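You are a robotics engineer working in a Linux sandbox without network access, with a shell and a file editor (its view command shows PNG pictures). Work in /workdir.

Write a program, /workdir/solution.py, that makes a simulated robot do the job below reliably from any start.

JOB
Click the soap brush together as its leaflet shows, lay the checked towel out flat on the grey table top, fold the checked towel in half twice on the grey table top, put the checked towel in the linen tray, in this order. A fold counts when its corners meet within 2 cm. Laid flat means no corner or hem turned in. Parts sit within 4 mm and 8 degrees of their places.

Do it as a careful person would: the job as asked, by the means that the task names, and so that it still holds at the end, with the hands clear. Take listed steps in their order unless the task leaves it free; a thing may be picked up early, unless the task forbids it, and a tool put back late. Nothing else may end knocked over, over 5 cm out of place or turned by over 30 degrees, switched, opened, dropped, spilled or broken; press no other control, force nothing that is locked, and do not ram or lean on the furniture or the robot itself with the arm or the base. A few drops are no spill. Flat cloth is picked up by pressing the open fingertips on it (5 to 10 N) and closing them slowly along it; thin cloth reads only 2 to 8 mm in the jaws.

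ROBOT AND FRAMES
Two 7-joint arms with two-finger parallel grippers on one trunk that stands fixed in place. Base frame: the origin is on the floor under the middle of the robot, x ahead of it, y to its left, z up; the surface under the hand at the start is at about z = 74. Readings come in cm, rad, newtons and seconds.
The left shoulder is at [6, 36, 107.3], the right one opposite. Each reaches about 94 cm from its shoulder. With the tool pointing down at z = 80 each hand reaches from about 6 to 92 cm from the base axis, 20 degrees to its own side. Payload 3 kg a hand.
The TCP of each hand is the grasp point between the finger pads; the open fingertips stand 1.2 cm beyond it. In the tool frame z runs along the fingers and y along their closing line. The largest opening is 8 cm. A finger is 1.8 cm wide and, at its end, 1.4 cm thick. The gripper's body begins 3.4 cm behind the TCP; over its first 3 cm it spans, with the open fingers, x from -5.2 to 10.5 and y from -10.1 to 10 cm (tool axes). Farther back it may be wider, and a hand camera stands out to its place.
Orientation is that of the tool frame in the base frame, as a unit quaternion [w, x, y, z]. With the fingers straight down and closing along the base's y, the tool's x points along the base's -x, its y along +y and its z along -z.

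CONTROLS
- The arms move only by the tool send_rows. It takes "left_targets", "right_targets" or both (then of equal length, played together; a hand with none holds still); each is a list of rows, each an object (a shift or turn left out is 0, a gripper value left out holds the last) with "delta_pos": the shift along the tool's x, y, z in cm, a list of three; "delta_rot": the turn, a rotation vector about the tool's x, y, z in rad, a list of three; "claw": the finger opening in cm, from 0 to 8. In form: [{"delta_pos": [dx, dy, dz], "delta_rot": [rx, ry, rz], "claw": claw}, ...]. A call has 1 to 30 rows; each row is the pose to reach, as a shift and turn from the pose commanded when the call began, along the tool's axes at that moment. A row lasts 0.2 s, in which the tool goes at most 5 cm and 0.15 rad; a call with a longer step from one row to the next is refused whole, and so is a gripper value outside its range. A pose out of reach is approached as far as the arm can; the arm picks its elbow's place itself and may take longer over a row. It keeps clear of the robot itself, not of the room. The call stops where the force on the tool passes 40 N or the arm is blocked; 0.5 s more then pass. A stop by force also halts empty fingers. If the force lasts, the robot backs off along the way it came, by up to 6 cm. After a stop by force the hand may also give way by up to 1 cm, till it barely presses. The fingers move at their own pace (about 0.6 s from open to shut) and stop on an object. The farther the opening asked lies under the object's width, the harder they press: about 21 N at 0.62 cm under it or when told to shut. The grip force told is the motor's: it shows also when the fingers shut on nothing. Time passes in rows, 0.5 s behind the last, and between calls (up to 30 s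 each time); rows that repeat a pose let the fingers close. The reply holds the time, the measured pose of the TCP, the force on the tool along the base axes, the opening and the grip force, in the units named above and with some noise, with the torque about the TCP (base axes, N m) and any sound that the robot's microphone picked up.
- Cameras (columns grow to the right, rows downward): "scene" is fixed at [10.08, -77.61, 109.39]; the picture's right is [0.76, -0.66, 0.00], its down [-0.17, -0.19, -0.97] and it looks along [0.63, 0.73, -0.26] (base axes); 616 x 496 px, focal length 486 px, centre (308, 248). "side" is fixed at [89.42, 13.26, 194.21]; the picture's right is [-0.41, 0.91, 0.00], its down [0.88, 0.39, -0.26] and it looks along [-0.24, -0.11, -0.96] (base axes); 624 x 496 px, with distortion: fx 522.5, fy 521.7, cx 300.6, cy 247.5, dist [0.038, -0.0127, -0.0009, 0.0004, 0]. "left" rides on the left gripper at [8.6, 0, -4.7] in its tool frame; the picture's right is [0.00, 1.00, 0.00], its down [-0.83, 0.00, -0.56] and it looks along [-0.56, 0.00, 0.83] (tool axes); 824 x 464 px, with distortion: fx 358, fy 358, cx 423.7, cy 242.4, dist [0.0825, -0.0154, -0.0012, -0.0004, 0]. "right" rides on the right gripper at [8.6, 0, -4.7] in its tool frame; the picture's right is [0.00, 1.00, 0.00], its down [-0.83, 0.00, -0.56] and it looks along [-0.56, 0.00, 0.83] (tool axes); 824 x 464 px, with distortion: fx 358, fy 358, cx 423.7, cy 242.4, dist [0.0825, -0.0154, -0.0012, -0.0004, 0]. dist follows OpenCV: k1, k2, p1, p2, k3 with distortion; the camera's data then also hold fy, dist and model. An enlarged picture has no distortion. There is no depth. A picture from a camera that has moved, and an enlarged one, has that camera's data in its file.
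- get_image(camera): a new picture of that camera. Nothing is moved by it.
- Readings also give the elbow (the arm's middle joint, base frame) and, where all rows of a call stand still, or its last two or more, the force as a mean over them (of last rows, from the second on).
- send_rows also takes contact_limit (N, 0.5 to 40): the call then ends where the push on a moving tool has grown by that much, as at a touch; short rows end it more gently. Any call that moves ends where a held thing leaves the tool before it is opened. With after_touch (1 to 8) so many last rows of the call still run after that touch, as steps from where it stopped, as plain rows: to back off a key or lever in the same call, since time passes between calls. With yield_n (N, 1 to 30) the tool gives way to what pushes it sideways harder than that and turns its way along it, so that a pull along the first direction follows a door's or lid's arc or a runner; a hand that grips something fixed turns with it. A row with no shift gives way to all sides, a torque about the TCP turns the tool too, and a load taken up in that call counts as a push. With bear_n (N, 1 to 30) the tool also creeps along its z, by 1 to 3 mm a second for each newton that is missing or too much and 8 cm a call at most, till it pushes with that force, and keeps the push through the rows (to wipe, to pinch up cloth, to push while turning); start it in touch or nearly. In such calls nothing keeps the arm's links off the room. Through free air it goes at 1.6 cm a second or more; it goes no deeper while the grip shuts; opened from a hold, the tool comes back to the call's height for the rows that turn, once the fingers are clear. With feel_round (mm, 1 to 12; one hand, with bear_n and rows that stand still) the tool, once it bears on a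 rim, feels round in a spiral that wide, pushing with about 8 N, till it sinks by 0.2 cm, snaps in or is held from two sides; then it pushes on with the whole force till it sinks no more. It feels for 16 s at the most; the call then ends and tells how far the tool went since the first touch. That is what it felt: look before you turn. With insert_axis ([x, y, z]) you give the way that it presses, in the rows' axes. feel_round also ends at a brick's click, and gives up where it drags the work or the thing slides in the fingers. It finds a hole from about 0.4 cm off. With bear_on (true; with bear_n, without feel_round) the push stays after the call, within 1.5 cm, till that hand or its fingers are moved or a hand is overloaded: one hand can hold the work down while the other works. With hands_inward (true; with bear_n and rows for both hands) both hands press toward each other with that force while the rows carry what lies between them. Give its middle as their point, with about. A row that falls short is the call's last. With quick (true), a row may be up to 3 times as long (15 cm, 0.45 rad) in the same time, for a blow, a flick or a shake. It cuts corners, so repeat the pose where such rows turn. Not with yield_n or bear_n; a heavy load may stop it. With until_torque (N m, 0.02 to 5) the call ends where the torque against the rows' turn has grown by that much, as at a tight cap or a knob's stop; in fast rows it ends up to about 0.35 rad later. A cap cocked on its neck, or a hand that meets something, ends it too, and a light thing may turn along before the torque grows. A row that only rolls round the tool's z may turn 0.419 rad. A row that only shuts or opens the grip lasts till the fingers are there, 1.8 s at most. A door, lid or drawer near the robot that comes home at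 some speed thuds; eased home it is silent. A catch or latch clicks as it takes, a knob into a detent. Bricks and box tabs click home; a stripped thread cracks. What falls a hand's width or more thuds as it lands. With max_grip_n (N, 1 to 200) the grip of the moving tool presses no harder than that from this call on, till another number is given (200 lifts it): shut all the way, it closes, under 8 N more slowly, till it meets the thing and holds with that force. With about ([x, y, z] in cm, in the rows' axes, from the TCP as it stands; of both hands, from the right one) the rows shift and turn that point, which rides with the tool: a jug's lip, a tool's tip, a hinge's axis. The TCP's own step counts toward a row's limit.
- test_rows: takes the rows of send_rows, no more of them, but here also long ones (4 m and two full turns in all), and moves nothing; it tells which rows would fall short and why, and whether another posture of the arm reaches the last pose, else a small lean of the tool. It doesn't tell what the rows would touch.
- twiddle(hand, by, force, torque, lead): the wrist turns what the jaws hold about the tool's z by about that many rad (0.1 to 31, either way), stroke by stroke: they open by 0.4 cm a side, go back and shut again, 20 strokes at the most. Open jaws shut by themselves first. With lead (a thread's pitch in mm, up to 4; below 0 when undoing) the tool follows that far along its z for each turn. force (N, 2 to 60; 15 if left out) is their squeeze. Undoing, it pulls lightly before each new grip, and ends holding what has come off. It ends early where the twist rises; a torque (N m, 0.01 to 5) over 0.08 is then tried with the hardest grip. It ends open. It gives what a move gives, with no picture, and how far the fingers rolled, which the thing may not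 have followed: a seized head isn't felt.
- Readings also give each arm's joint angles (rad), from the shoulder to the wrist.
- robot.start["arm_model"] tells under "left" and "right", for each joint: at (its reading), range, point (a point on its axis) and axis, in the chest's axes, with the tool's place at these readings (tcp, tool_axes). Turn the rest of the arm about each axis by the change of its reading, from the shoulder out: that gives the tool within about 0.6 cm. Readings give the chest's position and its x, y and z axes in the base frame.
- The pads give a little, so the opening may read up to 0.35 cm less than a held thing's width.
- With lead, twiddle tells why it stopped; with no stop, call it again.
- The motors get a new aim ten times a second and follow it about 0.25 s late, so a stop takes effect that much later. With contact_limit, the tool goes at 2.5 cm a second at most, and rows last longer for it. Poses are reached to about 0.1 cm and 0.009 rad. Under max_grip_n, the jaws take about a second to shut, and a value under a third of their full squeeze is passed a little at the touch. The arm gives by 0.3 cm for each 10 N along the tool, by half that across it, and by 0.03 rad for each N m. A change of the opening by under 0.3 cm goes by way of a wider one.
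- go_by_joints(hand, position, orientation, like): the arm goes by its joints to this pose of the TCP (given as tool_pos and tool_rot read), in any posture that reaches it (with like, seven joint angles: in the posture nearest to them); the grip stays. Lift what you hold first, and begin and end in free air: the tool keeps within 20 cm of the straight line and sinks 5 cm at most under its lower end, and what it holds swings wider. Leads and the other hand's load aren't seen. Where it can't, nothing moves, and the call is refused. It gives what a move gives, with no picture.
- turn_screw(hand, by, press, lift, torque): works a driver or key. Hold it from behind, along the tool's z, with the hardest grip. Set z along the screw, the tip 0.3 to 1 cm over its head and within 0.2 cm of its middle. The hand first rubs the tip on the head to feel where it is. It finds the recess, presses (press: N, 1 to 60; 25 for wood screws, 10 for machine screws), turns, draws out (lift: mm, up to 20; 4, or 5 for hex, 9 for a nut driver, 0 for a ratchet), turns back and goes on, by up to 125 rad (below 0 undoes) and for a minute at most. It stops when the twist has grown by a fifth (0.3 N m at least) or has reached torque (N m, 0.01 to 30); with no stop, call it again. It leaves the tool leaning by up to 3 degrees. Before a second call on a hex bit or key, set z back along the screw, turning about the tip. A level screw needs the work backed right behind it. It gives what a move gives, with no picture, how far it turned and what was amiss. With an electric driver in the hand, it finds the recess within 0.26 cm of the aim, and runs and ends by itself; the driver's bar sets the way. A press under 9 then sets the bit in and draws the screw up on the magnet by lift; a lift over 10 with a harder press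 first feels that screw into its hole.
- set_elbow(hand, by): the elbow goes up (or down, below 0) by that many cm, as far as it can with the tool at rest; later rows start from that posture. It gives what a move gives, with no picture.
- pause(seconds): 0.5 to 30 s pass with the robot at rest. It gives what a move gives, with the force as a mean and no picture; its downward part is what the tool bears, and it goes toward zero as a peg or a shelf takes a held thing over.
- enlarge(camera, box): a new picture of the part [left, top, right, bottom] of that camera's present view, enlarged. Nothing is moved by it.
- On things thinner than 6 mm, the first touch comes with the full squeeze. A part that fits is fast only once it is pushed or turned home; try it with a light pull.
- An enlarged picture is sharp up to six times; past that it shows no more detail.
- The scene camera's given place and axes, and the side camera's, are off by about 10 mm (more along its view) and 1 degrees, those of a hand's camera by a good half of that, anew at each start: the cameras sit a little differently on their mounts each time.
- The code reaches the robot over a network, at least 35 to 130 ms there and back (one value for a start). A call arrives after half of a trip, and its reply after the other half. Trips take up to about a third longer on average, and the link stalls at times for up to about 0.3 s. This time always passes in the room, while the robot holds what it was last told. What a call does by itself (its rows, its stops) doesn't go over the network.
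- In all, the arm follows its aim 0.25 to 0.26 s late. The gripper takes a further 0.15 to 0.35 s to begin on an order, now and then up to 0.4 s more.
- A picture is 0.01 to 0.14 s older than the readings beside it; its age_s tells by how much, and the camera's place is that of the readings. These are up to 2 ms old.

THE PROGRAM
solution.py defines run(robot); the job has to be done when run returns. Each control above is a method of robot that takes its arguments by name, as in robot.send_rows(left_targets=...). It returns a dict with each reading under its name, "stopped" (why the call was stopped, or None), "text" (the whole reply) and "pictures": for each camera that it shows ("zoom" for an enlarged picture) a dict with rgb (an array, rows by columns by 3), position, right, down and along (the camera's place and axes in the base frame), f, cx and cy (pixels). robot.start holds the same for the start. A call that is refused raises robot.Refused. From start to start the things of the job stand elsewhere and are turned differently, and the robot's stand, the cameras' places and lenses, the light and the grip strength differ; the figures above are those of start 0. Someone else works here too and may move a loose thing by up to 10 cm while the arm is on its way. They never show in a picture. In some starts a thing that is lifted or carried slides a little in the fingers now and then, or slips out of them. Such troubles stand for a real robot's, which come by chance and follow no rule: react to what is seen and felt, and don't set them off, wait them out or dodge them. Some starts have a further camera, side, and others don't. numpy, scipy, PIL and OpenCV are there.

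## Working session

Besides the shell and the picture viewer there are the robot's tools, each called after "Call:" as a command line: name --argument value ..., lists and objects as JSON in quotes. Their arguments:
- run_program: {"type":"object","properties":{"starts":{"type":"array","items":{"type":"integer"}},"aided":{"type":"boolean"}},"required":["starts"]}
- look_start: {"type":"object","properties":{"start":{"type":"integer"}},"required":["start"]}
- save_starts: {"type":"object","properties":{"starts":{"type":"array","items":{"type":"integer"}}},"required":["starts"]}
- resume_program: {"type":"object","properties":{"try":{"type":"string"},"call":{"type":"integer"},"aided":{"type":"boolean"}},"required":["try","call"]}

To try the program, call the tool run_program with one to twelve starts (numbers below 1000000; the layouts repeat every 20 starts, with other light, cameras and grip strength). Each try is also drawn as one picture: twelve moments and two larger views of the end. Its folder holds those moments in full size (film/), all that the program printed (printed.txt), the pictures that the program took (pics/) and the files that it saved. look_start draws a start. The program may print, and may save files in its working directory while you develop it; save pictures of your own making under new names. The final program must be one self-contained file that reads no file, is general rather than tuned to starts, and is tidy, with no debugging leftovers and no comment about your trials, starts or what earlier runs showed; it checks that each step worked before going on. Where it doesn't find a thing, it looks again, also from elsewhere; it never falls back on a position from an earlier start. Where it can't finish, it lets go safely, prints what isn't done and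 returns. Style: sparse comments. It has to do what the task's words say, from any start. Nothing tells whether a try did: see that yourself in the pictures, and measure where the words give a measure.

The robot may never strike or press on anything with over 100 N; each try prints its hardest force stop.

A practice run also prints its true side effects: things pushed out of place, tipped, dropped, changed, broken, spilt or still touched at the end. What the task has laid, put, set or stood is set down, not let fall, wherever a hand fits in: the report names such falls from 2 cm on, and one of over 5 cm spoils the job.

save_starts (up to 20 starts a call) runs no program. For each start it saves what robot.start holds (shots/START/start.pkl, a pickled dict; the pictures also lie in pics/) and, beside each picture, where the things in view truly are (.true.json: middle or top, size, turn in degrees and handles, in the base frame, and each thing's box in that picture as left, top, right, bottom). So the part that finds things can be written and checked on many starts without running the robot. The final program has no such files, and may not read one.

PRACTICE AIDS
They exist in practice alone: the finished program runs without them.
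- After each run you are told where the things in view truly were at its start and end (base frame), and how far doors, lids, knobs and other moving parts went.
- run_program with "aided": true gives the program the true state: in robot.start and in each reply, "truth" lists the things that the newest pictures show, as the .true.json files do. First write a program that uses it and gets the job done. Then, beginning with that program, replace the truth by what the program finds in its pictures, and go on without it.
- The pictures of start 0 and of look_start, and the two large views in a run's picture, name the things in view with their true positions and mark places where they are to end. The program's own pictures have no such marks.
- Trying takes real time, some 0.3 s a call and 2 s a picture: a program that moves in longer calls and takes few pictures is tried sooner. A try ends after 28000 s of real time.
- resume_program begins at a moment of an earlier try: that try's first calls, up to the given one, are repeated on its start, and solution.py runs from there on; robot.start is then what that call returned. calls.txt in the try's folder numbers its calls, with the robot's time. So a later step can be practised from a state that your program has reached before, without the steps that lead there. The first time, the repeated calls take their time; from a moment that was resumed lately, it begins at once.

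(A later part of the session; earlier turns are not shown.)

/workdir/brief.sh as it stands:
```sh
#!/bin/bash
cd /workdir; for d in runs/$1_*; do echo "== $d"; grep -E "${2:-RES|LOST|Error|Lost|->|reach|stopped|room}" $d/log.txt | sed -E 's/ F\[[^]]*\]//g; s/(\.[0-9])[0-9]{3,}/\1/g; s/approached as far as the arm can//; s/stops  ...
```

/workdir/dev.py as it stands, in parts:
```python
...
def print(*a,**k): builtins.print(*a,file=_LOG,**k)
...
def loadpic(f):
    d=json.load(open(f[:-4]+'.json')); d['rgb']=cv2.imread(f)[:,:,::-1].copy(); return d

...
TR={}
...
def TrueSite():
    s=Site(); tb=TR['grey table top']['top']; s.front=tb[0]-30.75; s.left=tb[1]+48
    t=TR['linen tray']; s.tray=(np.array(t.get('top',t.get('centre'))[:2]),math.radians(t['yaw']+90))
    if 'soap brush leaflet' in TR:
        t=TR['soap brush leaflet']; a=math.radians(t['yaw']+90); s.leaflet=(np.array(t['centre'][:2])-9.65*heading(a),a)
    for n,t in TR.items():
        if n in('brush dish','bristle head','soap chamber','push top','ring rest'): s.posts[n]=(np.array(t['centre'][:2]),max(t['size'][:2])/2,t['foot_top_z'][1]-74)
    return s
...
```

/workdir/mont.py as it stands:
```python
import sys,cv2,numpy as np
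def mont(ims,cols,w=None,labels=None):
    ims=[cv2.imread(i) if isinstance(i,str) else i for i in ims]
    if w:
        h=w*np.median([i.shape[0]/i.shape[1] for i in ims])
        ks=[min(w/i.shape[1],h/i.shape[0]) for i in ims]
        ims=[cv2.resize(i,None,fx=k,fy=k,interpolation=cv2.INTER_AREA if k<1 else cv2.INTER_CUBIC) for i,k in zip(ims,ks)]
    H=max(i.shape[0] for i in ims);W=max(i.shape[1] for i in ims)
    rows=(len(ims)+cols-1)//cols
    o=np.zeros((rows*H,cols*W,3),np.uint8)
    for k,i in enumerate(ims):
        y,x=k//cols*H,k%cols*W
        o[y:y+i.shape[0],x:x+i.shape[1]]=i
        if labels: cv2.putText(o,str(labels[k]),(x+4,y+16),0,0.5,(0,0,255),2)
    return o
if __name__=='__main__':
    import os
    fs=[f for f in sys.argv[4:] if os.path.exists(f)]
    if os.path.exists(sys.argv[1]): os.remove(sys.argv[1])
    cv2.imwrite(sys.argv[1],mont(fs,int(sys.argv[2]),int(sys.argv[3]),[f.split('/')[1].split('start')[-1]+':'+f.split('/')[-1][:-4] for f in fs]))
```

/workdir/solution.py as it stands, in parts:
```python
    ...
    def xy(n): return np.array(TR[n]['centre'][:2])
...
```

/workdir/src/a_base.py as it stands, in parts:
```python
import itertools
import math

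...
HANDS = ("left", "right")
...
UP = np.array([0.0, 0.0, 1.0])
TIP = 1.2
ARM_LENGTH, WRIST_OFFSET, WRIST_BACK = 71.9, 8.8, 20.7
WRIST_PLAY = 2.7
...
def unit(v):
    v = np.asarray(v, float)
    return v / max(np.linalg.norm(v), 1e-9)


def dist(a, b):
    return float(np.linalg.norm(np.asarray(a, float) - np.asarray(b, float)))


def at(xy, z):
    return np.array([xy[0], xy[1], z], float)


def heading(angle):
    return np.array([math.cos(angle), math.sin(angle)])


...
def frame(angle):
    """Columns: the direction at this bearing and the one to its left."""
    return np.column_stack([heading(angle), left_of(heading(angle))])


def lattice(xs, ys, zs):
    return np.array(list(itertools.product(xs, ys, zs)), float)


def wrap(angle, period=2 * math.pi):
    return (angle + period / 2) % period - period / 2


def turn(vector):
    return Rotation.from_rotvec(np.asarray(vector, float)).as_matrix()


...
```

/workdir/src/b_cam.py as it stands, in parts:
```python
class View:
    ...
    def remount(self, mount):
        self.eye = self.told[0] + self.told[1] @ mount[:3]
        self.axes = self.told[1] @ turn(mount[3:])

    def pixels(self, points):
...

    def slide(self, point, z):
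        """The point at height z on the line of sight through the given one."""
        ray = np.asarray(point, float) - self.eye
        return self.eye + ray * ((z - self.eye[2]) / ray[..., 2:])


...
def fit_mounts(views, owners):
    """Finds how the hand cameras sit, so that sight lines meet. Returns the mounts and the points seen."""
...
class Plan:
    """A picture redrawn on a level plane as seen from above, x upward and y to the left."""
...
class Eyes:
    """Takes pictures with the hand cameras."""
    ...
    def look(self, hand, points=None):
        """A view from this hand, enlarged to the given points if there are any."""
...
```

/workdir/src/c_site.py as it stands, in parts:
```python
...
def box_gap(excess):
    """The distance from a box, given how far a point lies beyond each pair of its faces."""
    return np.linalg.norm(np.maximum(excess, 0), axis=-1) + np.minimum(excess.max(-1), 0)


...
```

Call:
run_program --starts '[10,11,12,13,14,15,16,17,18,19]' --aided true

```text
start 10: the program ran to its end; ended at 47 s after 46 calls; force stops 0; side effects: none; picture: runs/023_start10/film.png
truly, at the start (base frame, cm): brush dish middle [52.5, 22.1, 75.0], turned -77.0 degrees; bristle head middle [60.2, 7.0, 76.1], turned -24.0 degrees; brush seal middle [62.1, 33.2, 74.9], turned -78.0 degrees; soap chamber middle [38.2, 12.2, 76.2], turned 28.0 degrees; push top middle [34.7, 24.3, 74.9], turned 58.0 degrees; checked towel middle [55.9, -7.8, 76.0], its own corners [[52.2, 2.9, 74.1], [59.6, -4.5, 74.2], [62.4, -5.7, 74.1], [44.7, -15.4, 74.5]], 21% lying open; grey table top top [62.7, -9.8, 74.0], turned -90.0 degrees; linen tray top [53.2, -42.1, 74.6], turned -87.0 degrees; ring rest middle [62.1, 33.2, 74.3], turned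 -78.0 degrees; soap brush leaflet middle [79.9, 11.9, 87.3], turned -88.0 degrees; linen tray middle [53.2, -42.1, 75.4], turned -87.0 degrees
truly, at the end (base frame, cm): brush dish middle [52.5, 22.1, 75.0], turned -77.0 degrees; bristle head middle [60.2, 7.0, 76.1], turned -24.0 degrees; brush seal middle [61.9, 26.8, 74.2], turned -89.0 degrees; soap chamber middle [38.2, 12.2, 76.2], turned 28.0 degrees; push top middle [34.7, 24.3, 74.9], turned 58.0 degrees; checked towel middle [55.9, -7.8, 76.0], its own corners [[52.2, 2.9, 74.1], [59.6, -4.5, 74.2], [62.4, -5.7, 74.1], [44.7, -15.4, 74.5]], 21% lying open; grey table top top [62.7, -9.8, 74.0], turned -90.0 degrees; linen tray top [53.2, -42.1, 74.6], turned -87.0 degrees; soap brush leaflet middle [79.9, 11.9, 87.3], turned -88.0 degrees; ring rest middle [62.3, 32.5, 74.3], turned -79.0 degrees; linen tray middle [53.2, -42.1, 75.4], turned -87.0 degrees; dish drainer leaflet middle [78.4, 12.2, 54.3], turned -90.0 degrees
truly, parts that move: door lever turns from 0 (shut) to 40 (open) degrees: -0 at the start, -0 to -0 on the way, -0 at the end

start 11: the program ran to its end; ended at 50 s after 46 calls; force stops 0; side effects: none; picture: runs/023_start11/film.png
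truly, at the start (base frame, cm): brush dish middle [62.4, 49.7, 75.0], turned 35.0 degrees; bristle head middle [50.2, 36.5, 76.1], turned -31.0 degrees; brush seal middle [81.9, 43.9, 74.9], turned -75.0 degrees; soap chamber middle [62.7, 24.0, 76.2], turned -55.0 degrees; push top middle [58.0, 32.4, 74.9], turned 65.0 degrees; checked towel middle [64.7, 3.2, 75.9], its own corners [[60.0, 15.0, 74.1], [68.7, 9.0, 74.1], [71.5, 7.4, 74.1], [55.9, -5.2, 74.1]], 22% lying open; grey table top top [77.7, 5.2, 74.0], turned -90.0 degrees; linen tray top [72.5, -24.0, 74.6], turned -93.0 degrees; linen tray middle [72.5, -24.0, 75.4], turned -93.0 degrees; soap brush leaflet middle [96.1, 14.8, 87.3], turned -89.0 degrees; ring rest middle [81.9, 43.9, 74.3], turned -75.0 degrees
truly, at the end (base frame, cm): brush dish middle [62.4, 49.7, 75.0], turned 35.0 degrees; bristle head middle [50.2, 36.5, 76.1], turned -31.0 degrees; brush seal middle [58.1, 38.2, 74.2], turned -65.0 degrees; soap chamber middle [62.7, 24.0, 76.2], turned -55.0 degrees; push top middle [58.0, 32.5, 74.9], turned 65.0 degrees; checked towel middle [64.7, 3.2, 75.9], its own corners [[60.0, 15.0, 74.1], [68.7, 9.0, 74.1], [71.5, 7.4, 74.1], [55.9, -5.2, 74.1]], 22% lying open; grey table top top [77.7, 5.2, 74.0], turned -90.0 degrees; linen tray top [72.5, -24.0, 74.6], turned -93.0 degrees; ring rest middle [58.8, 38.2, 74.8], turned -81.0 degrees

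start 12: the program ran to its end; ended at 46 s after 46 calls; force stops 0; side effects: none; picture: runs/023_start12/film.png
truly, at the start (base frame, cm): brush dish middle [61.7, 17.0, 75.0], turned -73.0 degrees; bristle head middle [41.1, 31.4, 76.1], turned 17.0 degrees; brush seal middle [61.0, 30.9, 74.9], turned -119.0 degrees; soap chamber middle [49.0, 22.4, 76.2], turned 15.0 degrees; push top middle [38.1, 16.8, 74.9], turned -37.0 degrees; checked towel middle [52.1, -12.5, 76.0], its own corners [[48.8, -0.5, 74.1], [56.5, -8.1, 74.1], [57.7, -10.4, 74.1], [43.0, -16.4, 76.5]], 22% lying open; grey table top top [62.8, -9.8, 74.0], turned -90.0 degrees; linen tray top [51.4, -40.0, 74.6], turned -82.0 degrees; linen tray middle [51.4, -40.0, 75.4], turned -82.0 degrees; ring rest middle [61.0, 30.9, 74.3], turned -119.0 degrees; soap brush leaflet middle [82.7, 6.7, 87.3], turned -90.0 degrees; door lever middle [97.2, 56.2, 102.1], turned to -0.0 degrees (shut 0.0, open 40.0)
truly, at the end (base frame, cm): brush dish middle [61.7, 17.0, 75.0], turned -73.0 degrees; bristle head middle [41.1, 31.4, 76.1], turned 17.0 degrees; brush seal middle [55.8, 34.1, 74.2], turned 10.0 degrees; soap chamber middle [49.0, 22.4, 76.2], turned 15.0 degrees; push top middle [38.1, 16.8, 74.9], turned -37.0 degrees; checked towel middle [52.1, -12.5, 76.0], its own corners [[48.8, -0.5, 74.1], [56.5, -8.1, 74.1], [57.7, -10.4, 74.1], [43.0, -16.4, 76.5]], 22% lying open; grey table top top [62.8, -9.8, 74.0], turned -90.0 degrees; linen tray top [51.4, -40.0, 74.6], turned -82.0 degrees; ring rest middle [61.0, 31.0, 74.3], turned -119.0 degrees; linen tray middle [51.4, -40.0, 75.4], turned -82.0 degrees
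truly, parts that move: door lever turns from 0 (shut) to 40 (open) degrees: -0 at the start, -0 to -0 on the way, -0 at the end

start 13: the program ran to its end; ended at 49 s after 48 calls; force stops 0; side effects: none; picture: runs/023_start13/film.png
truly, at the start (base frame, cm): brush dish middle [72.5, 10.5, 75.0], turned 166.0 degrees; bristle head middle [57.8, 26.5, 76.1], turned 105.0 degrees; brush seal middle [70.1, 29.9, 74.9], turned -86.0 degrees; soap chamber middle [55.2, 14.9, 76.2], turned 111.0 degrees; push top middle [72.6, 22.2, 74.9], turned -84.0 degrees; checked towel middle [66.5, -9.0, 75.9], its own corners [[59.8, 0.8, 74.1], [69.3, -4.4, 74.2], [73.1, -6.2, 74.8], [59.3, -23.0, 74.1]], 24% lying open; grey table top top [72.8, -9.8, 74.0], turned -90.0 degrees; linen tray top [72.3, -42.4, 74.6], turned -93.0 degrees; linen tray middle [72.3, -42.4, 75.4], turned -93.0 degrees; ring rest middle [70.1, 29.9, 74.3], turned -86.0 degrees
truly, at the end (base frame, cm): brush dish middle [72.5, 10.5, 75.0], turned 166.0 degrees; bristle head middle [57.8, 26.5, 76.1], turned 104.0 degrees; brush seal middle [58.2, 26.6, 78.0], turned -85.0 degrees; soap chamber middle [55.2, 14.9, 76.2], turned 111.0 degrees; push top middle [72.6, 22.2, 74.9], turned -84.0 degrees; checked towel middle [66.5, -9.0, 75.9], its own corners [[59.8, 0.8, 74.1], [69.3, -4.4, 74.2], [73.1, -6.2, 74.8], [59.3, -23.0, 74.1]], 24% lying open; grey table top top [72.8, -9.8, 74.0], turned -90.0 degrees; linen tray top [72.3, -42.4, 74.6], turned -93.0 degrees; ring rest middle [70.2, 29.7, 74.3], turned -86.0 degrees; soap brush leaflet middle [93.4, 10.2, 87.3], turned -90.0 degrees

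start 14: the program ran to its end; ended at 50 s after 48 calls; force stops 0; side effects: none; picture: runs/023_start14/film.png
truly, at the start (base frame, cm): brush dish middle [61.7, 20.5, 75.0], turned -95.0 degrees; bristle head middle [71.4, 17.2, 76.1], turned -105.0 degrees; brush seal middle [74.2, 35.4, 74.9], turned -91.0 degrees; soap chamber middle [51.3, 5.6, 76.2], turned 163.0 degrees; push top middle [47.4, 13.2, 74.9], turned -37.0 degrees; checked towel middle [65.8, -6.9, 76.0], its own corners [[58.6, 2.8, 74.1], [68.3, -2.5, 74.1], [71.8, -4.0, 74.7], [56.8, -15.8, 74.2]], 21% lying open; grey table top top [67.8, -9.8, 74.0], turned -90.0 degrees; linen tray top [63.1, -42.5, 74.6], turned -80.0 degrees; ring rest middle [74.2, 35.4, 74.3], turned -91.0 degrees; soap brush leaflet middle [88.4, 10.2, 87.3], turned -90.0 degrees; linen tray middle [63.1, -42.5, 75.4], turned -80.0 degrees
truly, at the end (base frame, cm): brush dish middle [61.7, 20.5, 75.0], turned -95.0 degrees; bristle head middle [71.5, 17.2, 76.1], turned -105.0 degrees; brush seal middle [71.5, 17.2, 77.1], turned -88.0 degrees; soap chamber middle [51.3, 5.6, 76.2], turned 163.0 degrees; push top middle [47.4, 13.2, 74.9], turned -37.0 degrees; checked towel middle [65.8, -6.9, 76.0], its own corners [[58.6, 2.8, 74.1], [68.3, -2.5, 74.1], [71.8, -4.0, 74.7], [56.8, -15.8, 74.2]], 21% lying open; grey table top top [67.8, -9.8, 74.0], turned -90.0 degrees; linen tray top [63.1, -42.5, 74.6], turned -80.0 degrees; soap brush leaflet middle [88.4, 10.2, 87.3], turned -90.0 degrees; ring rest middle [74.2, 35.1, 74.3], turned -90.0 degrees; linen tray middle [63.1, -42.5, 75.4], turned -80.0 degrees
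truly, parts that move: door lever turns from 0 (shut) to 40 (open) degrees: -0 at the start, -0 to -0 on the way, -0 at the end

start 15: the program ran to its end; ended at 43 s after 46 calls; force stops 0; side effects: none; picture: runs/023_start15/film.png
truly, at the start (base frame, cm): brush dish middle [60.9, 15.6, 75.0], turned -157.0 degrees; bristle head middle [49.2, 25.3, 76.1], turned 86.0 degrees; brush seal middle [59.8, 30.5, 74.9], turned -100.0 degrees; soap chamber middle [70.1, 27.8, 76.2], turned 66.0 degrees; push top middle [47.9, 35.1, 74.9], turned 42.0 degrees; checked towel middle [57.9, -9.4, 75.7], its own corners [[52.3, 1.6, 74.1], [60.8, -4.2, 74.1], [63.6, -3.5, 74.1], [50.3, -20.4, 74.4]], 24% lying open; grey table top top [72.8, -4.8, 74.0], turned -90.0 degrees; linen tray top [73.7, -39.0, 74.6], turned -87.0 degrees; ring rest middle [59.8, 30.5, 74.3], turned -100.0 degrees; linen tray middle [73.7, -39.0, 75.4], turned -87.0 degrees; soap brush leaflet middle [90.6, 9.7, 87.3], turned -84.0 degrees
truly, at the end (base frame, cm): brush dish middle [60.9, 15.6, 75.0], turned -157.0 degrees; bristle head middle [49.0, 25.1, 76.1], turned 83.0 degrees; brush seal middle [52.5, 26.8, 75.8], turned -99.0 degrees; soap chamber middle [70.1, 27.8, 76.2], turned 66.0 degrees; push top middle [47.9, 35.1, 74.9], turned 42.0 degrees; checked towel middle [57.9, -9.4, 75.7], its own corners [[52.3, 1.6, 74.1], [60.8, -4.2, 74.1], [63.6, -3.5, 74.1], [50.3, -20.4, 74.4]], 24% lying open; grey table top top [72.8, -4.8, 74.0], turned -90.0 degrees; linen tray top [73.7, -39.0, 74.6], turned -87.0 degrees; ring rest middle [59.8, 30.6, 74.3], turned -100.0 degrees; soap brush leaflet middle [90.6, 9.7, 87.3], turned -84.0 degrees

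start 16: the program ran to its end; ended at 49 s after 46 calls; force stops 0; side effects: none; picture: runs/023_start16/film.png
truly, at the start (base frame, cm): brush dish middle [70.4, 36.5, 75.0], turned -102.0 degrees; bristle head middle [57.2, 30.4, 76.1], turned -48.0 degrees; brush seal middle [81.8, 43.0, 74.9], turned -111.0 degrees; soap chamber middle [70.4, 25.1, 76.2], turned 56.0 degrees; push top middle [51.4, 44.2, 74.9], turned -26.0 degrees; checked towel middle [67.7, -0.6, 75.9], its own corners [[59.9, 7.8, 74.1], [69.4, 3.6, 74.1], [71.4, 5.4, 74.1], [60.2, -8.5, 75.6]], 21% lying open; grey table top top [77.7, 5.2, 74.0], turned -90.0 degrees; linen tray top [69.7, -29.5, 74.6], turned -95.0 degrees; ring rest middle [81.8, 43.0, 74.3], turned -111.0 degrees
truly, at the end (base frame, cm): brush dish middle [70.2, 36.6, 75.0], turned -102.0 degrees; bristle head middle [57.2, 30.4, 76.1], turned -48.0 degrees; brush seal middle [76.8, 39.6, 74.4], turned -103.0 degrees; soap chamber middle [70.4, 25.1, 76.2], turned 56.0 degrees; push top middle [51.4, 44.2, 74.9], turned -26.0 degrees; checked towel middle [67.7, -0.6, 75.9], its own corners [[59.9, 7.8, 74.1], [69.4, 3.6, 74.1], [71.4, 5.4, 74.1], [60.2, -8.5, 75.6]], 21% lying open; grey table top top [77.7, 5.2, 74.0], turned -90.0 degrees; linen tray top [69.7, -29.5, 74.6], turned -95.0 degrees; ring rest middle [81.5, 42.4, 74.3], turned -107.0 degrees; soap brush leaflet middle [95.3, 15.5, 87.3], turned -96.0 degrees

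start 17: the program ran to its end; ended at 53 s after 46 calls; force stops 0; side effects: none; picture: runs/023_start17/film.png
truly, at the start (base frame, cm): brush dish middle [73.2, 23.5, 75.0], turned -95.0 degrees; bristle head middle [54.5, 17.8, 76.1], turned 143.0 degrees; brush seal middle [85.6, 38.4, 74.9], turned -89.0 degrees; soap chamber middle [59.7, 34.0, 76.2], turned 148.0 degrees; push top middle [66.3, 13.4, 74.9], turned -175.0 degrees; checked towel middle [64.7, -4.4, 76.1], its own corners [[61.7, 7.0, 74.1], [68.6, -0.7, 74.2], [70.2, -0.5, 74.6], [58.1, -3.2, 74.7]], 20% lying open; grey table top top [77.8, -4.8, 74.0], turned -90.0 degrees; linen tray top [67.7, -40.3, 74.6], turned -91.0 degrees; linen tray middle [67.7, -40.3, 75.4], turned -91.0 degrees; ring rest middle [85.6, 38.4, 74.3], turned -89.0 degrees
truly, at the end (base frame, cm): brush dish middle [73.2, 23.5, 75.0], turned -95.0 degrees; bristle head middle [54.5, 17.9, 76.1], turned 143.0 degrees; brush seal middle [79.1, 35.2, 74.2], turned -77.0 degrees; soap chamber middle [59.7, 34.0, 76.2], turned 148.0 degrees; push top middle [66.3, 13.4, 74.9], turned -175.0 degrees; checked towel middle [64.7, -4.4, 76.1], its own corners [[61.7, 7.0, 74.1], [68.6, -0.7, 74.2], [70.2, -0.5, 74.6], [58.1, -3.2, 74.7]], 20% lying open; grey table top top [77.8, -4.8, 74.0], turned -90.0 degrees; linen tray top [67.7, -40.3, 74.6], turned -91.0 degrees; ring rest middle [85.5, 38.4, 74.3], turned -89.0 degrees; soap brush leaflet middle [93.9, 7.3, 87.3], turned -90.0 degrees
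truly, parts that move: door lever turns from 0 (shut) to 40 (open) degrees: -0 at the start, -0 to -0 on the way, -0 at the end

start 18: the program ran to its end; ended at 41 s after 40 calls; force stops 0; side effects: none; picture: runs/023_start18/film.png
truly, at the start (base frame, cm): brush dish middle [52.1, 2.8, 75.0], turned -83.0 degrees; bristle head middle [59.0, 19.9, 76.1], turned 75.0 degrees; brush seal middle [71.7, 26.4, 74.9], turned -64.0 degrees; soap chamber middle [63.2, 30.1, 76.2], turned -175.0 degrees; push top middle [66.4, 6.6, 74.9], turned -170.0 degrees; checked towel middle [63.3, -15.4, 75.9], its own corners [[59.7, -3.3, 74.1], [68.0, -9.9, 74.1], [67.4, -11.2, 74.4], [53.1, -27.9, 74.1]], 22% lying open; grey table top top [72.8, -14.8, 74.0], turned -90.0 degrees; linen tray top [73.7, -50.2, 74.6], turned -87.0 degrees; ring rest middle [71.7, 26.4, 74.3], turned -64.0 degrees; linen tray middle [73.7, -50.2, 75.4], turned -87.0 degrees; soap brush leaflet middle [91.8, 1.6, 87.3], turned -93.0 degrees
truly, at the end (base frame, cm): brush dish middle [52.1, 2.8, 75.0], turned -83.0 degrees; bristle head middle [59.4, 20.0, 76.1], turned 78.0 degrees; brush seal middle [51.3, 16.2, 74.2], turned 29.0 degrees; soap chamber middle [63.2, 30.1, 76.2], turned -175.0 degrees; push top middle [66.4, 6.6, 74.9], turned -170.0 degrees; checked towel middle [63.3, -15.4, 75.9], its own corners [[59.7, -3.3, 74.1], [68.0, -9.9, 74.1], [67.4, -11.2, 74.4], [53.1, -27.9, 74.1]], 22% lying open; grey table top top [72.8, -14.8, 74.0], turned -90.0 degrees; linen tray top [73.7, -50.2, 74.6], turned -87.0 degrees; ring rest middle [71.7, 26.4, 74.3], turned -64.0 degrees; soap brush leaflet middle [91.8, 1.6, 87.3], turned -93.0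 degrees
truly, parts that move: door lever turns from 0 (shut) to 40 (open) degrees: -0 at the start, -0 to -0 on the way, -0 at the end

start 19: the program ran to its end; ended at 45 s after 42 calls; force stops 0; side effects: none; picture: runs/023_start19/film.png
truly, at the start (base frame, cm): brush dish middle [82.0, 11.7, 75.0], turned 114.0 degrees; bristle head middle [58.4, 31.6, 76.1], turned -90.0 degrees; brush seal middle [83.3, 28.8, 74.9], turned -125.0 degrees; soap chamber middle [70.7, 13.5, 76.2], turned 113.0 degrees; push top middle [62.0, 24.0, 74.9], turned 41.0 degrees; checked towel middle [72.6, -1.7, 75.9], its own corners [[69.1, 10.2, 74.1], [76.8, 2.4, 74.1], [79.7, -0.7, 74.1], [63.7, -15.9, 74.1]], 24% lying open; grey table top top [82.8, -4.8, 74.0], turned -90.0 degrees; linen tray top [73.9, -39.5, 74.6], turned -94.0 degrees; linen tray middle [73.9, -39.5, 75.4], turned -94.0 degrees; ring rest middle [83.3, 28.8, 74.3], turned -125.0 degrees
truly, at the end (base frame, cm): brush dish middle [82.0, 11.7, 75.0], turned 114.0 degrees; bristle head middle [58.5, 31.5, 76.1], turned -91.0 degrees; brush seal middle [59.1, 31.7, 78.0], turned -83.0 degrees; soap chamber middle [70.7, 13.5, 76.2], turned 113.0 degrees; push top middle [62.0, 24.0, 74.9], turned 41.0 degrees; checked towel middle [72.6, -1.7, 75.9], its own corners [[69.1, 10.2, 74.1], [76.8, 2.4, 74.1], [79.7, -0.7, 74.1], [63.7, -15.9, 74.1]], 24% lying open; grey table top top [82.8, -4.8, 74.0], turned -90.0 degrees; linen tray top [73.9, -39.5, 74.6], turned -94.0 degrees; ring rest middle [83.3, 28.8, 74.3], turned -125.0 degrees
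```

```bash
cd /workdir && ./brief.sh 023 'RES|stopped|Error' 110 | sed 's/RES //'; python3 mont.py v/a.jpg 6 280 $(ls runs/023_start1{0,1,3}/d/*.png | grep -E 'grip|over|down|open|up|tamp')
```

```text
== runs/023_start10
par 4.2 0.15
grip [ 1.9 26.2  0.9] 0 hand [ 0.    0.03 -0.81] 4.25
over [ 1.6 19.8  0.2] 0 hand [ 1.5  19.91 -6.03] 4.2
grip [ 1.6 19.8  0.2] 0 hand [ 0.12  0.03 -1.3 ] 4.22
over [ 1.6 19.8  0.2] 0 hand [ 1.39 19.67 -6.02] 4.19
grip [ 1.7 19.7  0.2] 0 hand [ 0.02 -0.02 -1.32] 4.22
over [ 1.7 19.8  0.2] 0 hand [ 1.58 19.83 -5.94] 4.21
down [ 1.7 19.8  0.2] 0 hand [ 1.6  19.79 -4.32] 4.21
open [ 1.7 19.8  0.2] 0 hand [ 1.6  19.78 -4.32] 5.23
up [ 1.7 19.8  0.2] 0 hand [ 1.83 19.93 -9.96] 5.23
== runs/023_start11
par 4.05 0.3
grip [31.7  7.5  0.9] 0 hand [ 0.08  0.05 -0.81] 4.03
over [27.7  6.2  0.6] 10 hand [27.57  6.44 -5.37] 4.01
grip [27.8  6.2  0.6] 10 hand [ 0.09 -0.04 -0.67] 4.35
over [7.9 1.7 0.2] 180 hand [ 7.59  1.73 -5.72] 4.33
grip [7.9 1.7 0.2] 180 hand [ 0.09  0.16 -2.9 ] 4.01
over [7.9 1.7 0.2] 180 hand [ 7.57  1.43 -5.78] 4.01
down [7.9 1.7 0.2] 180 hand [ 7.62  1.82 -4.4 ] 4.01
open [7.9 1.7 0.2] 180 hand [ 7.63  1.83 -4.3 ] 5.24
up [7.9 1.7 0.2] 180 hand [ 7.77  1.54 -9.86] 5.24
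== runs/023_start12
par 3.9 0.15
grip [19.9 -0.4  0.9] 0 hand [ 0.01  0.06 -0.7 ] 3.92
over [11.3 -0.3  0.2] 0 hand [11.27 -0.42 -6.01] 3.9
grip [11.3 -0.3  0.2] 0 hand [-0.07  0.01 -1.04] 3.94
over [11.3 -0.3  0.2] 0 hand [11.2  -0.18 -5.74] 3.87
grip [11.2 -0.3  0.2] 0 hand [-0.01 -0.01 -1.03] 3.91
over [14.7  2.7  0.2] 180 hand [14.62  2.5  -5.73] 3.85
down [14.7  2.7  0.2] 180 hand [14.57  2.84 -4.3 ] 3.85
open [14.7  2.7  0.2] 180 hand [14.6   2.78 -4.29] 5.18
up [14.7  2.7  0.2] 180 hand [ 14.65   2.53 -10.11] 5.18
== runs/023_start13
par 3.7 0.3
grip [12.4  3.3  0.9] 0 hand [ 0.06 -0.03 -0.66] 3.74
over [3.8 1.6 1.8] 44 hand [ 3.55  1.48 -4.36] 3.7
grip [3.8 1.6 1.8] 44 hand [ 0.06 -0.04  0.1 ] 3.73
over [0.5 0.  5.6] 39 hand [ 0.02 -0.02 -0.52] 3.7
down [0.5 0.1 4.3] 20 hand [ 0.09  0.01 -0.96] 4.57
open [0.4 0.1 4. ] 24 hand [-0.03  0.   -1.27] 5.27
up [0.4 0.1 4. ] 24 hand [ 0.46  0.   -6.29] 5.27
tamp [0.4 0.1 4. ] 21 hand [ 0.46  0.22 -1.92] 3.84
tamp [0.4 0.1 4. ] 24 hand [ 0.37  0.08 -0.75] 3.86
== runs/023_start14
par 3.4 0.15
grip [ 2.8 18.2  0.9] 1 hand [ 0.03  0.02 -0.64] 3.39
over [ 1.8 11.5  0.2] 0 hand [ 1.62 11.6  -5.92] 3.41
grip [ 1.8 11.6  0.2] 0 hand [ 0.06  0.03 -1.27] 3.41
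over [ 0.1 -0.1  4.6] 0 hand [ 0.04 -0.01 -1.28] 3.41
down [ 0.  -0.1  4.5] 0 hand [-0.04  0.02 -1.03] 3.43
open [ 0.  -0.1  3.9] 15 hand [-0.06 -0.03 -1.62] 5.23
up [ 0.  -0.1  3.8] 17 hand [-0.12 -0.12 -6.32] 5.23
tamp [0.  0.  3.1] 0 hand [ 0.05 -0.03 -1.47] 3.83
tamp [0.  0.  3.1] 0 hand [-0.02 -0.05 -1.49] 3.83
== runs/023_start15
par 4.2 0.3
grip [10.6  5.3  0.9] 0 hand [-0.13  0.   -0.68] 4.26
over [4.4 2.  0.2] 0 hand [ 4.05  1.86 -5.84] 4.2
grip [4.6 2.  0.2] 0 hand [ 0.13 -0.04 -1.08] 4.22
over [4.5 2.1 0.2] 0 hand [ 4.14  2.11 -5.74] 4.19
grip [4.5 2.1 0.2] 0 hand [-0.05  0.05 -1.08] 4.29
over [3.5 1.7 1.8] 46 hand [ 3.26  1.68 -4.09] 4.19
down [3.5 1.7 1.8] 46 hand [ 3.11  1.71 -2.68] 4.19
open [3.5 1.7 1.8] 46 hand [ 3.1   1.7  -2.68] 5.21
up [3.5 1.7 1.8] 46 hand [ 3.36  1.7  -8.23] 5.21
== runs/023_start16
par 4.05 0.15
grip [24.6 12.6  0.9] 0 hand [-0.01  0.05 -0.64] 4.04
over [19.7  9.9  0.4] 4 hand [19.52 10.03 -5.56] 4.0
grip [19.7  9.6  0.4] 4 hand [-0.02 -0.26 -1.6 ] 4.1
over [19.7  9.6  0.4] 4 hand [19.6   9.68 -5.57] 4.1
grip [19.6  9.2  0.4] 4 hand [-0.17 -0.43 -1.53] 4.1
over [19.6  9.2  0.4] 4 hand [19.53  9.24 -5.54] 4.1
down [19.6  9.2  0.4] 4 hand [19.48  9.12 -4.11] 4.1
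open [19.6  9.2  0.4] 4 hand [19.48  9.11 -4.11] 5.22
up [19.6  9.2  0.4] 4 hand [19.58  9.2  -9.85] 5.22
== runs/023_start17
par 3.9 0.3
grip [31.1 20.6  0.9] 0 hand [-0.05 -0.01 -0.76] 3.83
over [29.9 20.4  0.9] 0 hand [29.8  20.49 -5.29] 3.88
grip [29.9 20.6  0.9] 0 hand [ 0.18  0.05 -0.74] 3.91
over [24.7 17.4  0.2] 0 hand [24.78 17.33 -5.74] 3.9
grip [24.7 17.4  0.2] 0 hand [ 0.12 -0.01 -1.22] 3.9
over [24.6 17.4  0.2] 0 hand [24.44 17.67 -5.91] 3.83
down [24.6 17.3  0.2] 0 hand [24.25 17.37 -4.38] 3.83
open [24.6 17.3  0.2] 0 hand [24.24 17.34 -4.36] 5.17
up [24.6 17.3  0.2] 0 hand [ 24.84  17.38 -10.15] 5.17
== runs/023_start18
par 3.7 0.15
grip [12.7  6.5  0.9] 0 hand [ 0.02  0.04 -0.68] 3.72
over [2.  1.4 2.3] 76 hand [ 2.02  1.44 -3.73] 3.7
grip [2.2 1.3 2.3] 77 hand [0.   0.02 0.67] 4.63
33 [40|36.5]  l:[58.9,20.1,80.1] w3.45 g1 stopped in row 9 (left hand): the held thing left the tool; the comm
over [ 0.3 -0.2  6.6] 75 hand [-0.09 -0.06  0.5 ] 3.45
down [-8.1 -3.8  0.2] 180 hand [-7.62 -3.79 -4.36] 3.65
open [-8.1 -3.8  0.2] 180 hand [-7.62 -3.79 -4.36] 5.18
up [-8.1 -3.8  0.2] 180 hand [-7.51 -3.69 -9.91] 5.18
== runs/023_start19
par 3.4 0.3
grip [24.9 -2.8  0.9] 0 hand [ 0.04 -0.02 -0.72] 3.48
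over [ 0.4 -0.1  4.8] 1 hand [ 0.    0.02 -1.23] 3.44
down [ 0.5 -0.1  4.5] 0 hand [ 0.08 -0.01 -1.18] 3.44
open [ 0.5 -0.1  4.1] 25 hand [ 0.07 -0.01 -1.58] 5.22
up [ 0.5 -0.1  4. ] 24 hand [ 0.58 -0.19 -6.14] 5.22
tamp [ 0.6 -0.1  4.1] 21 hand [ 0.67 -0.11 -1.89] 3.83
tamp [0.6 0.2 4. ] 24 hand [ 0.59  0.03 -0.77] 3.83
```

View /workdir/v/a.jpg

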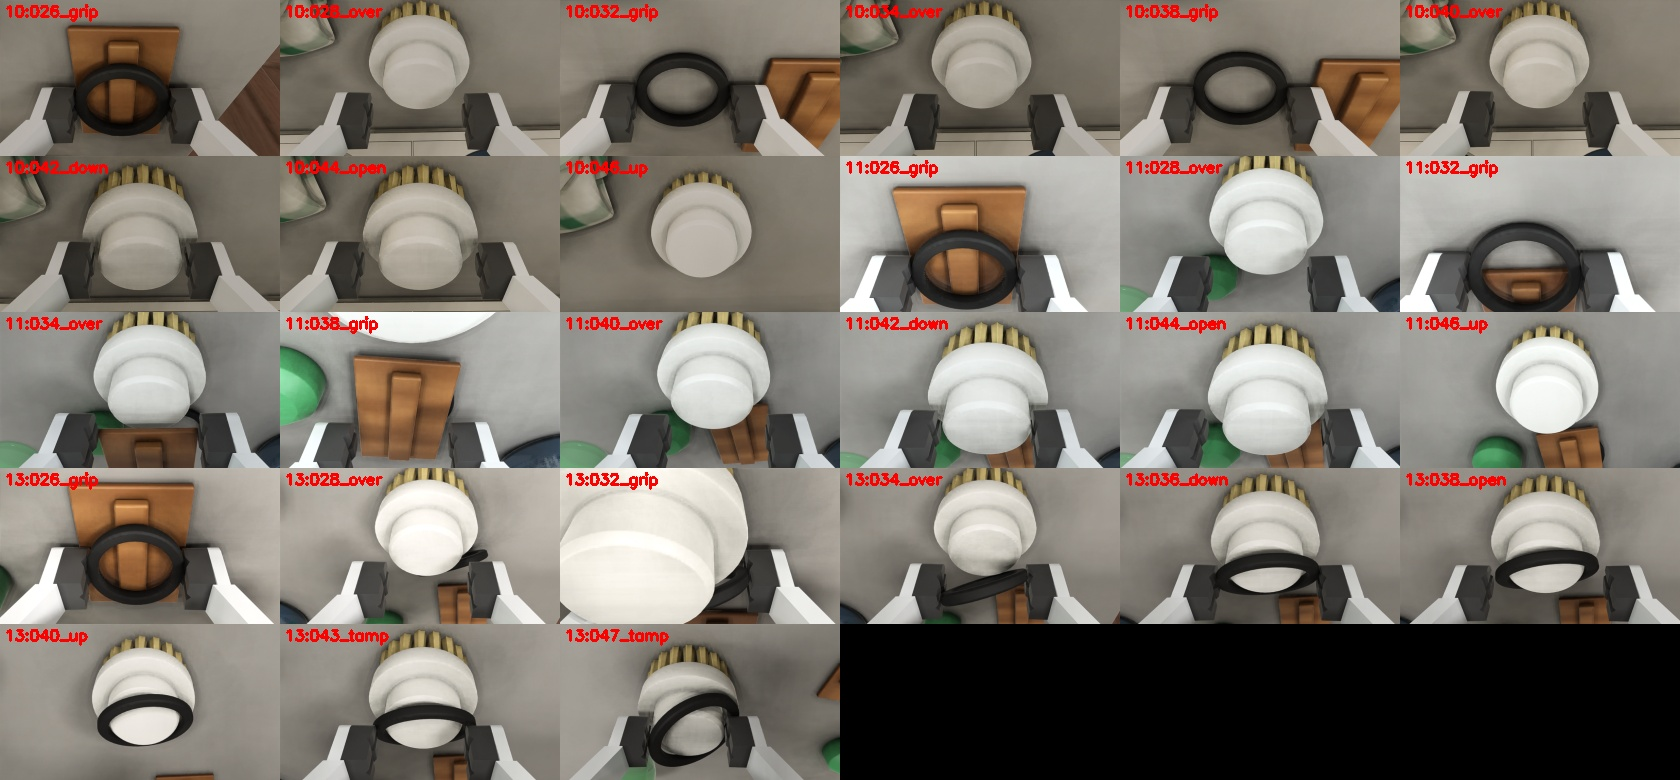

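```bash
cd /workdir && ls runs/006_start10/pics runs/006_start10/d 2>/dev/null | grep png | tr '\n' ' '; grep -E "w3\.[0-9]+ " runs/023_start19/log.txt | cut -c1-100;  python3 mont.py v/a.jpg 4 420 $(ls runs/023_start1{9,4}/d/*.png | grep -E 'grip|over|down|open|up' | head -12)
```

```text
000_left.png 000_right.png 000_scene.png 000_side.png 002_left.png 003_right.png 005_left.png 006_right.png 009_left.png 010_right.png 012_left.png 013_right.png 015_left.png 018_left.png 020_left.png 024_left.png 027_zoom.png 032_zoom.png 034_left.png 036_left.png 039_left.png 042_left.png 046_zoom.png 051_zoom.png 053_left.png 055_left.png 057_left.png 061_left.png 065_zoom.png 070_zoom.png 072_left.png 074_left.png 076_left.png 080_left.png 084_zoom.png 089_zoom.png 091_left.png 25 [31|27.1]  l:[83.3,28.8,75.6] w3.48 g2 F[0,0,0]
27 [35|30.7]  l:[58.8,31.5,80.0] w3.44 g1 F[-1,0,1]
29 [37|32.1]  l:[58.8,31.5,79.7] w3.44 g1 F[-1,0,1] touch
35 [43|36.2]  l:[58.4,31.6,80.4] w3.83 g0 F[0,0,-1]
36 [43|37.5]  l:[58.4,31.6,80.0] w3.83 g0 F[0,0,0] touch
38 [45|38.5]  l:[58.4,31.5,81.2] w3.83 g0 F[0,0,0]
39 [47|41.6]  l:[58.5,31.7,80.4] w3.83 g0 F[0,0,1]
40 [48|43.5]  l:[58.5,31.7,78.8] w3.83 g0 F[0,0,1] touch
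42 [50|44.5]  l:[58.5,31.6,81.2] w3.83 g0 F[0,-1,0]
```

View /workdir/v/a.jpg

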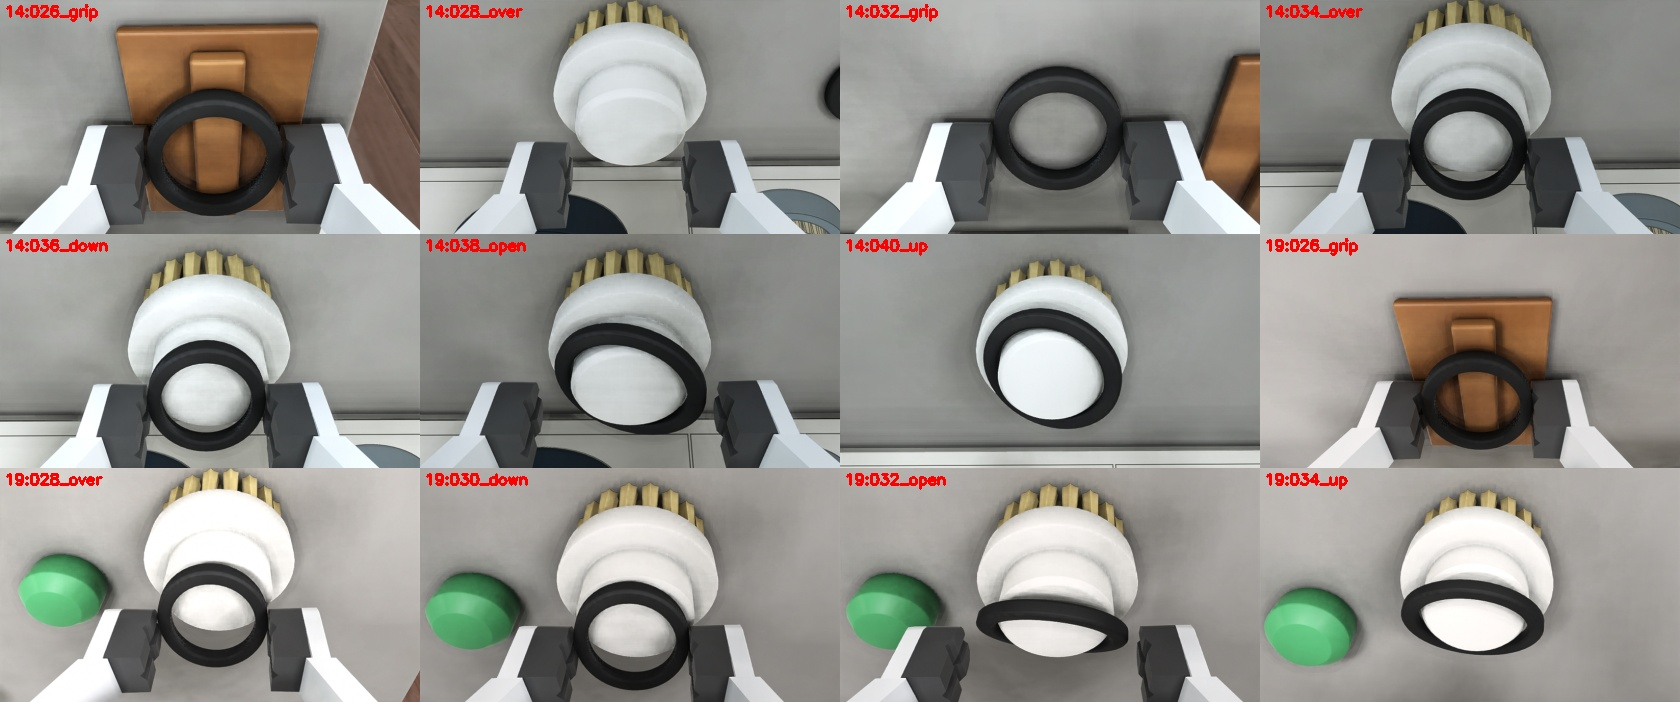

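```bash
cd /workdir && python3 - <<'E'
s=open('src/a_base.py').read()
s=s.replace("import itertools\n","import functools\nimport itertools\n")
s=s.replace('''    v = np.asarray(v, float)
    return v / max(np.linalg.norm(v), 1e-9)''','''    v = np.asarray(v, float)
    return v / np.maximum(np.linalg.norm(v, axis=-1, keepdims=True), 1e-9)''')
s=s.replace('''def wrap(''','''def circle(radius, z, count=48):
    return np.array([at(radius * heading(a), z) for a in np.arange(count) * 2 * math.pi / count])


def resampled(path, run, steps):
    return np.column_stack([np.interp(steps, run, c) for c in path.T])


def lengths_along(path):
    return np.concatenate([[0], np.cumsum(np.linalg.norm(np.diff(path, axis=0), axis=1))])


def wrap(''')
s=s.replace("TIP = 1.2\n","TABLE = 74.0\nTIP = 1.2\n")
open('src/a_base.py','w').write(s)
s=open('src/b_cam.py').read()
s=s.replace('''    def slide(self''','''    @functools.cached_property
    def tones(self):
        return np.dstack(tones(self.rgb))

    def sample(self, points):
        """The tones at a table of points, and whether each is in sight."""
        uv = self.pixels(points).astype(np.float32).reshape(-1, points.shape[-2], 2)
        return (cv2.remap(self.tones, uv, None, cv2.INTER_LINEAR, borderMode=cv2.BORDER_REPLICATE).reshape(points.shape),
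                cv2.remap(self.clear, uv, None, cv2.INTER_NEAREST).reshape(points.shape[:-1]) > 0)

    def edges(self, points, outward, tone=None):
        """For each row of points, how plainly an edge runs along it (at most 1), and the share of it in sight."""
        (inside, a), (outside, b) = self.sample(points - outward), self.sample(points + outward)
        step = 10 * np.linalg.norm(inside - outside, axis=-1) if tone is None else (inside - outside) @ np.array(tone)
        seen = a & b
        return (seen * step / (1 + np.abs(step))).sum(-1) / np.maximum(seen.sum(-1), 0.5 * seen.shape[-1]), seen.mean(-1)

    def slide(self''')
open('src/b_cam.py','w').write(s)
E
cat > src/d_find.py <<'E'


class Part:
    """A round part of the brush: its outline as (radius, height) and how its colour differs from the table's."""

    def __init__(self, name, profile, tone, grip=0.0, width=0.0, seat=0.0, clicks=False):
        self.name, self.profile, self.tone = name, profile, np.array(tone, float)
        self.grip, self.width, self.seat, self.clicks = grip, width, seat, clicks
        self.radius, self.height = np.max(profile, axis=0)
        self.points = np.vstack([circle(*ring) for ring in profile])

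    def outline(self, view, foot):
        """Points on the part's silhouette and their outward directions."""
        points = self.points + foot
        uv = view.pixels(points)
        hull = cv2.convexHull(uv.astype(np.float32), returnPoints=False)[:, 0]
        hull = np.append(hull, hull[0])
        run = lengths_along(uv[hull])
        rim = resampled(points[hull], run, np.linspace(0, run[-1], 64, endpoint=False))
        outward = unit(np.cross(np.roll(rim, 1, 0) - np.roll(rim, -1, 0), rim - view.eye))
        return rim, outward * np.sign(((rim - rim.mean(0)) * outward).sum())

    def fit(self, view, foot, reach=1.5):
        """The place near the given one where the outline fits best, and how well it does."""
        pixel = dist(foot, view.eye) / view.lens[0, 0]
        for span in (reach, reach / 4, reach / 16):
            rim, outward = self.outline(view, foot)
            shifts = lattice(np.linspace(-span, span, 15), np.linspace(-span, span, 15), (0,))
            scores = view.edges(rim + shifts[:, None], max(span / 7, 2 * pixel, 0.08) * outward, self.tone)[0]
            foot = foot + shifts[scores.argmax()]
        return foot, scores.max()


DISH = Part("dish", ((4.1, 0), (4.3, 0.4), (4.3, 1.4), (3.9, 2.0)), (0, 0, -10))
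HEAD = Part("head", ((2.6, 1.7), (2.7, 2.5), (2.4, 2.9), (1.8, 4.1), (1.6, 4.3)), (14, 0, -5), 3.1, 3.5, 0.8)
SEAL = Part("seal", ((2.25, 0), (2.35, 0.2), (2.25, 0.4)), (-5, 0, -3), -0.3, 2.15, 3.7)
CHAMBER = Part("chamber", ((2.3, 0), (2.6, 0.8), (2.6, 2.5), (2.0, 3.6), (1.4, 4.4)), (0, 35, 0), 1.4, 5.1, 4.2, True)
TOP = Part("push top", ((1.7, 0), (1.8, 0.9), (1.2, 1.9)), (0, 11, 0), 0.35, 3.5, 8.0, True)


def agreed(views, lines, outward):
    """The row of points along which most views show an edge; edges at other depths shift from view to view."""
    scores, shares = np.moveaxis([view.edges(lines, outward) for view in views], 1, 0)
    seen = shares > 0.5
    return (scores * seen).sum(0) / (seen.sum(0) + 1.0)


def find_tray(views, middle=(65, 0), half=(42, 75)):
    """The middle of the wooden tray and the bearing of its long side."""
    votes = seen = 0
    for view in views:
        plan = Plan(view, middle, half, TABLE + TRAY_RIM, 0.25)
        warm = tones(plan.rgb)[2]
        votes = votes + plan.seen * np.clip((warm - np.percentile(warm[plan.seen], 20) - 0.2) / 0.3, 0, 1)
        seen = seen + plan.seen
    wood = np.float32(votes / np.maximum(seen, 1))
    offsets = -plan.cell * np.moveaxis(np.mgrid[-84:85, -84:85], 0, -1)
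    options = []
    for angle in np.radians(np.arange(-90, 90, 2)):
        gap = box_gap(np.abs(offsets @ frame(angle)) - TRAY_HALF)
        band = np.float32(-np.clip(gap / 0.3, -1, 1) * (np.abs(gap) < 1.5))
        score = cv2.filter2D(wood, -1, band / band[band > 0].sum())
        options.append((score.max(), plan.xy.reshape(-1, 2)[score.argmax()], angle))
    score, place, angle = max(options, key=lambda o: o[0])
    DEBUG['tray'] = score
    return (place, angle) if score > 0.3 else None


def find_leaflet(views, points):
    """The middle of the leaflet's foot and the bearing toward its back, from the points seen on its print."""
    points = points[(points[:, 2] > TABLE + 6) & (points[:, 2] < TABLE + LEAFLET_HEIGHT) & (np.abs(points[:, :2]).max(1) < 130)]
    options = []
    for angle in np.arange(-0.5, 0.5, 0.01):
        feet = np.sort(points[:, :2] @ heading(angle) - (points[:, 2] - TABLE) * math.tan(LEAFLET_LEAN))
        counts = np.searchsorted(feet, feet + 0.3) - np.searchsorted(feet, feet - 0.3)
        options += [(counts.max(), feet[counts.argmax()], angle)] if len(feet) else []
    count, foot, angle = max(options, default=(0, 0, 0))
    if count < 20:
        return None
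    local = points[:, :2] @ frame(angle)
    printed = local[np.abs(local[:, 0] - (points[:, 2] - TABLE) * math.tan(LEAFLET_LEAN) - foot) < 0.5, 1]
    middles = np.percentile(printed, (2, 98)).mean() + np.arange(-8, 8, 0.2)
    slope = np.array([[foot + z * math.tan(LEAFLET_LEAN), 0, TABLE + z] for z in np.arange(1, 25, 0.5)])
    axes = turn([0, 0, angle]).T
    scores = sum(agreed(views, (slope + lattice((0,), middles + side, (0,))[:, None]) @ axes, 0.4 * axes[1])
                 for side in (-LEAFLET_HALF, LEAFLET_HALF))
    DEBUG['leaf'] = (count, scores.max())
    return frame(angle) @ [foot, middles[scores.argmax()]], angle


def find_table(views, tray):
    """The x of the table's front edge and the y of its left edge."""
    xs = np.arange(tray[0] - 50, tray[0] - 14, 0.2)
    lines = lattice(xs, tray[1] + np.arange(10, 65, 0.5), (TABLE,)).reshape(len(xs), -1, 3)
    s = agreed(views, lines, np.array([0.4, 0, 0])); front = xs[s.argmax()]
    DEBUG['front'] = (s.max(), s[abs(xs-front)>2].max())
    ys = np.arange(tray[1] + 55, tray[1] + 100, 0.2)
    lines = lattice(front + np.arange(1, 34, 0.4), ys, (TABLE,)).reshape(-1, len(ys), 3).swapaxes(0, 1)
    s = agreed(views, lines, np.array([0, 0.4, 0])); left = ys[s.argmax()]
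    DEBUG['left'] = (s.max(), s[abs(ys-left)>2].max())
    return front, left
E
cat >> dev.py <<'E'
DEBUG={}
def loadview(f,mounts=None):
    d=loadpic(f); d={k:(np.array(v) if isinstance(v,list) and k!='truth' else v) for k,v in d.items()}
    L=d['last']; hand=min(HANDS,key=lambda h:dist(L[h+'_tool_pos'],d['position']))
    class FA(Arms):
        def __init__(s): s.last=L
    class FR:
        def get_image(s,camera): return {'pictures':{camera:d}}
    E=Eyes.__new__(Eyes); E.arms=FA(); E.robot=FR(); E.mounts=mounts or {h:np.zeros(6) for h in HANDS}
    v=E.look(hand); v.hand=hand; v.truth={t['name']:t for t in d['truth'] or []}; v.arms=E.arms; return v
def surveyed(n):
    d=f"/workdir/runs/0{22 if n<10 else 23}_start{n}"; fs=sorted(glob.glob(d+'/d/*xcal*.png'))
    V=[loadview(f) for f in fs]; c=f'/workdir/cache/sv{n}.pkl'
    if not os.path.exists(c): pickle.dump(fit_mounts(V,[v.hand for v in V]),open(c,'wb'))
    M,P=pickle.load(open(c,'rb')); T={}
    for v in V: v.remount(M[v.hand]); T.update(v.truth)
    return V,M,P,T
E
cat > t2.py <<'E'
exec(open('/workdir/dev.py').read())
leaf={}
for n in range(20):
    t=time.time(); V,M,P,T=surveyed(n); t1=time.time(); TR.clear(); TR.update(T); S=TrueSite(); leaf[str(n)]={'soap brush leaflet':T['soap brush leaflet']}
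    tray=find_tray(V[-4:]); lf=find_leaflet(V,P); fr,le=find_table(V,tray[0])
    q=(P[:,:2]-S.leaflet[0])@frame(S.leaflet[1]); m=(abs(q[:,0]-(P[:,2]-74)*0.546)<2)&(P[:,2]>76)&(abs(q[:,1])<21)
    print(n,f'{t1-t:.1f} {time.time()-t1:.1f}',tray[0]-S.tray[0],f'{tray[1]-S.tray[1]:.2f} leaf',lf[0]-S.leaflet[0],f'{lf[1]-S.leaflet[1]:.2f} edges {fr-S.front:.1f} {le-S.left:.1f}',np.polyfit(P[m,2]-74,q[m,0],1),np.hstack(list(DEBUG.values())))
json.dump(leaf,open('cache/leaf.json','w'))
E
python3 t2.py
```

```text
0 1.5 0.9 [-0.1   0.05] 0.00 leaf [-0.03 -0.04] 0.01 edges -0.8 0.9 [ 0.57 -0.25] [  0.73 382.     1.36   0.57   0.4    0.56   0.4 ]Traceback (most recent call last):
  File "/workdir/t2.py", line 4, in <module>
    t=time.time(); V,M,P,T=surveyed(n); t1=time.time(); TR.clear(); TR.update(T); S=TrueSite(); leaf[str(n)]={'soap brush leaflet':T['soap brush leaflet']}
                                                                                                                                   ~^^^^^^^^^^^^^^^^^^^^^^
KeyError: 'soap brush leaflet'
```

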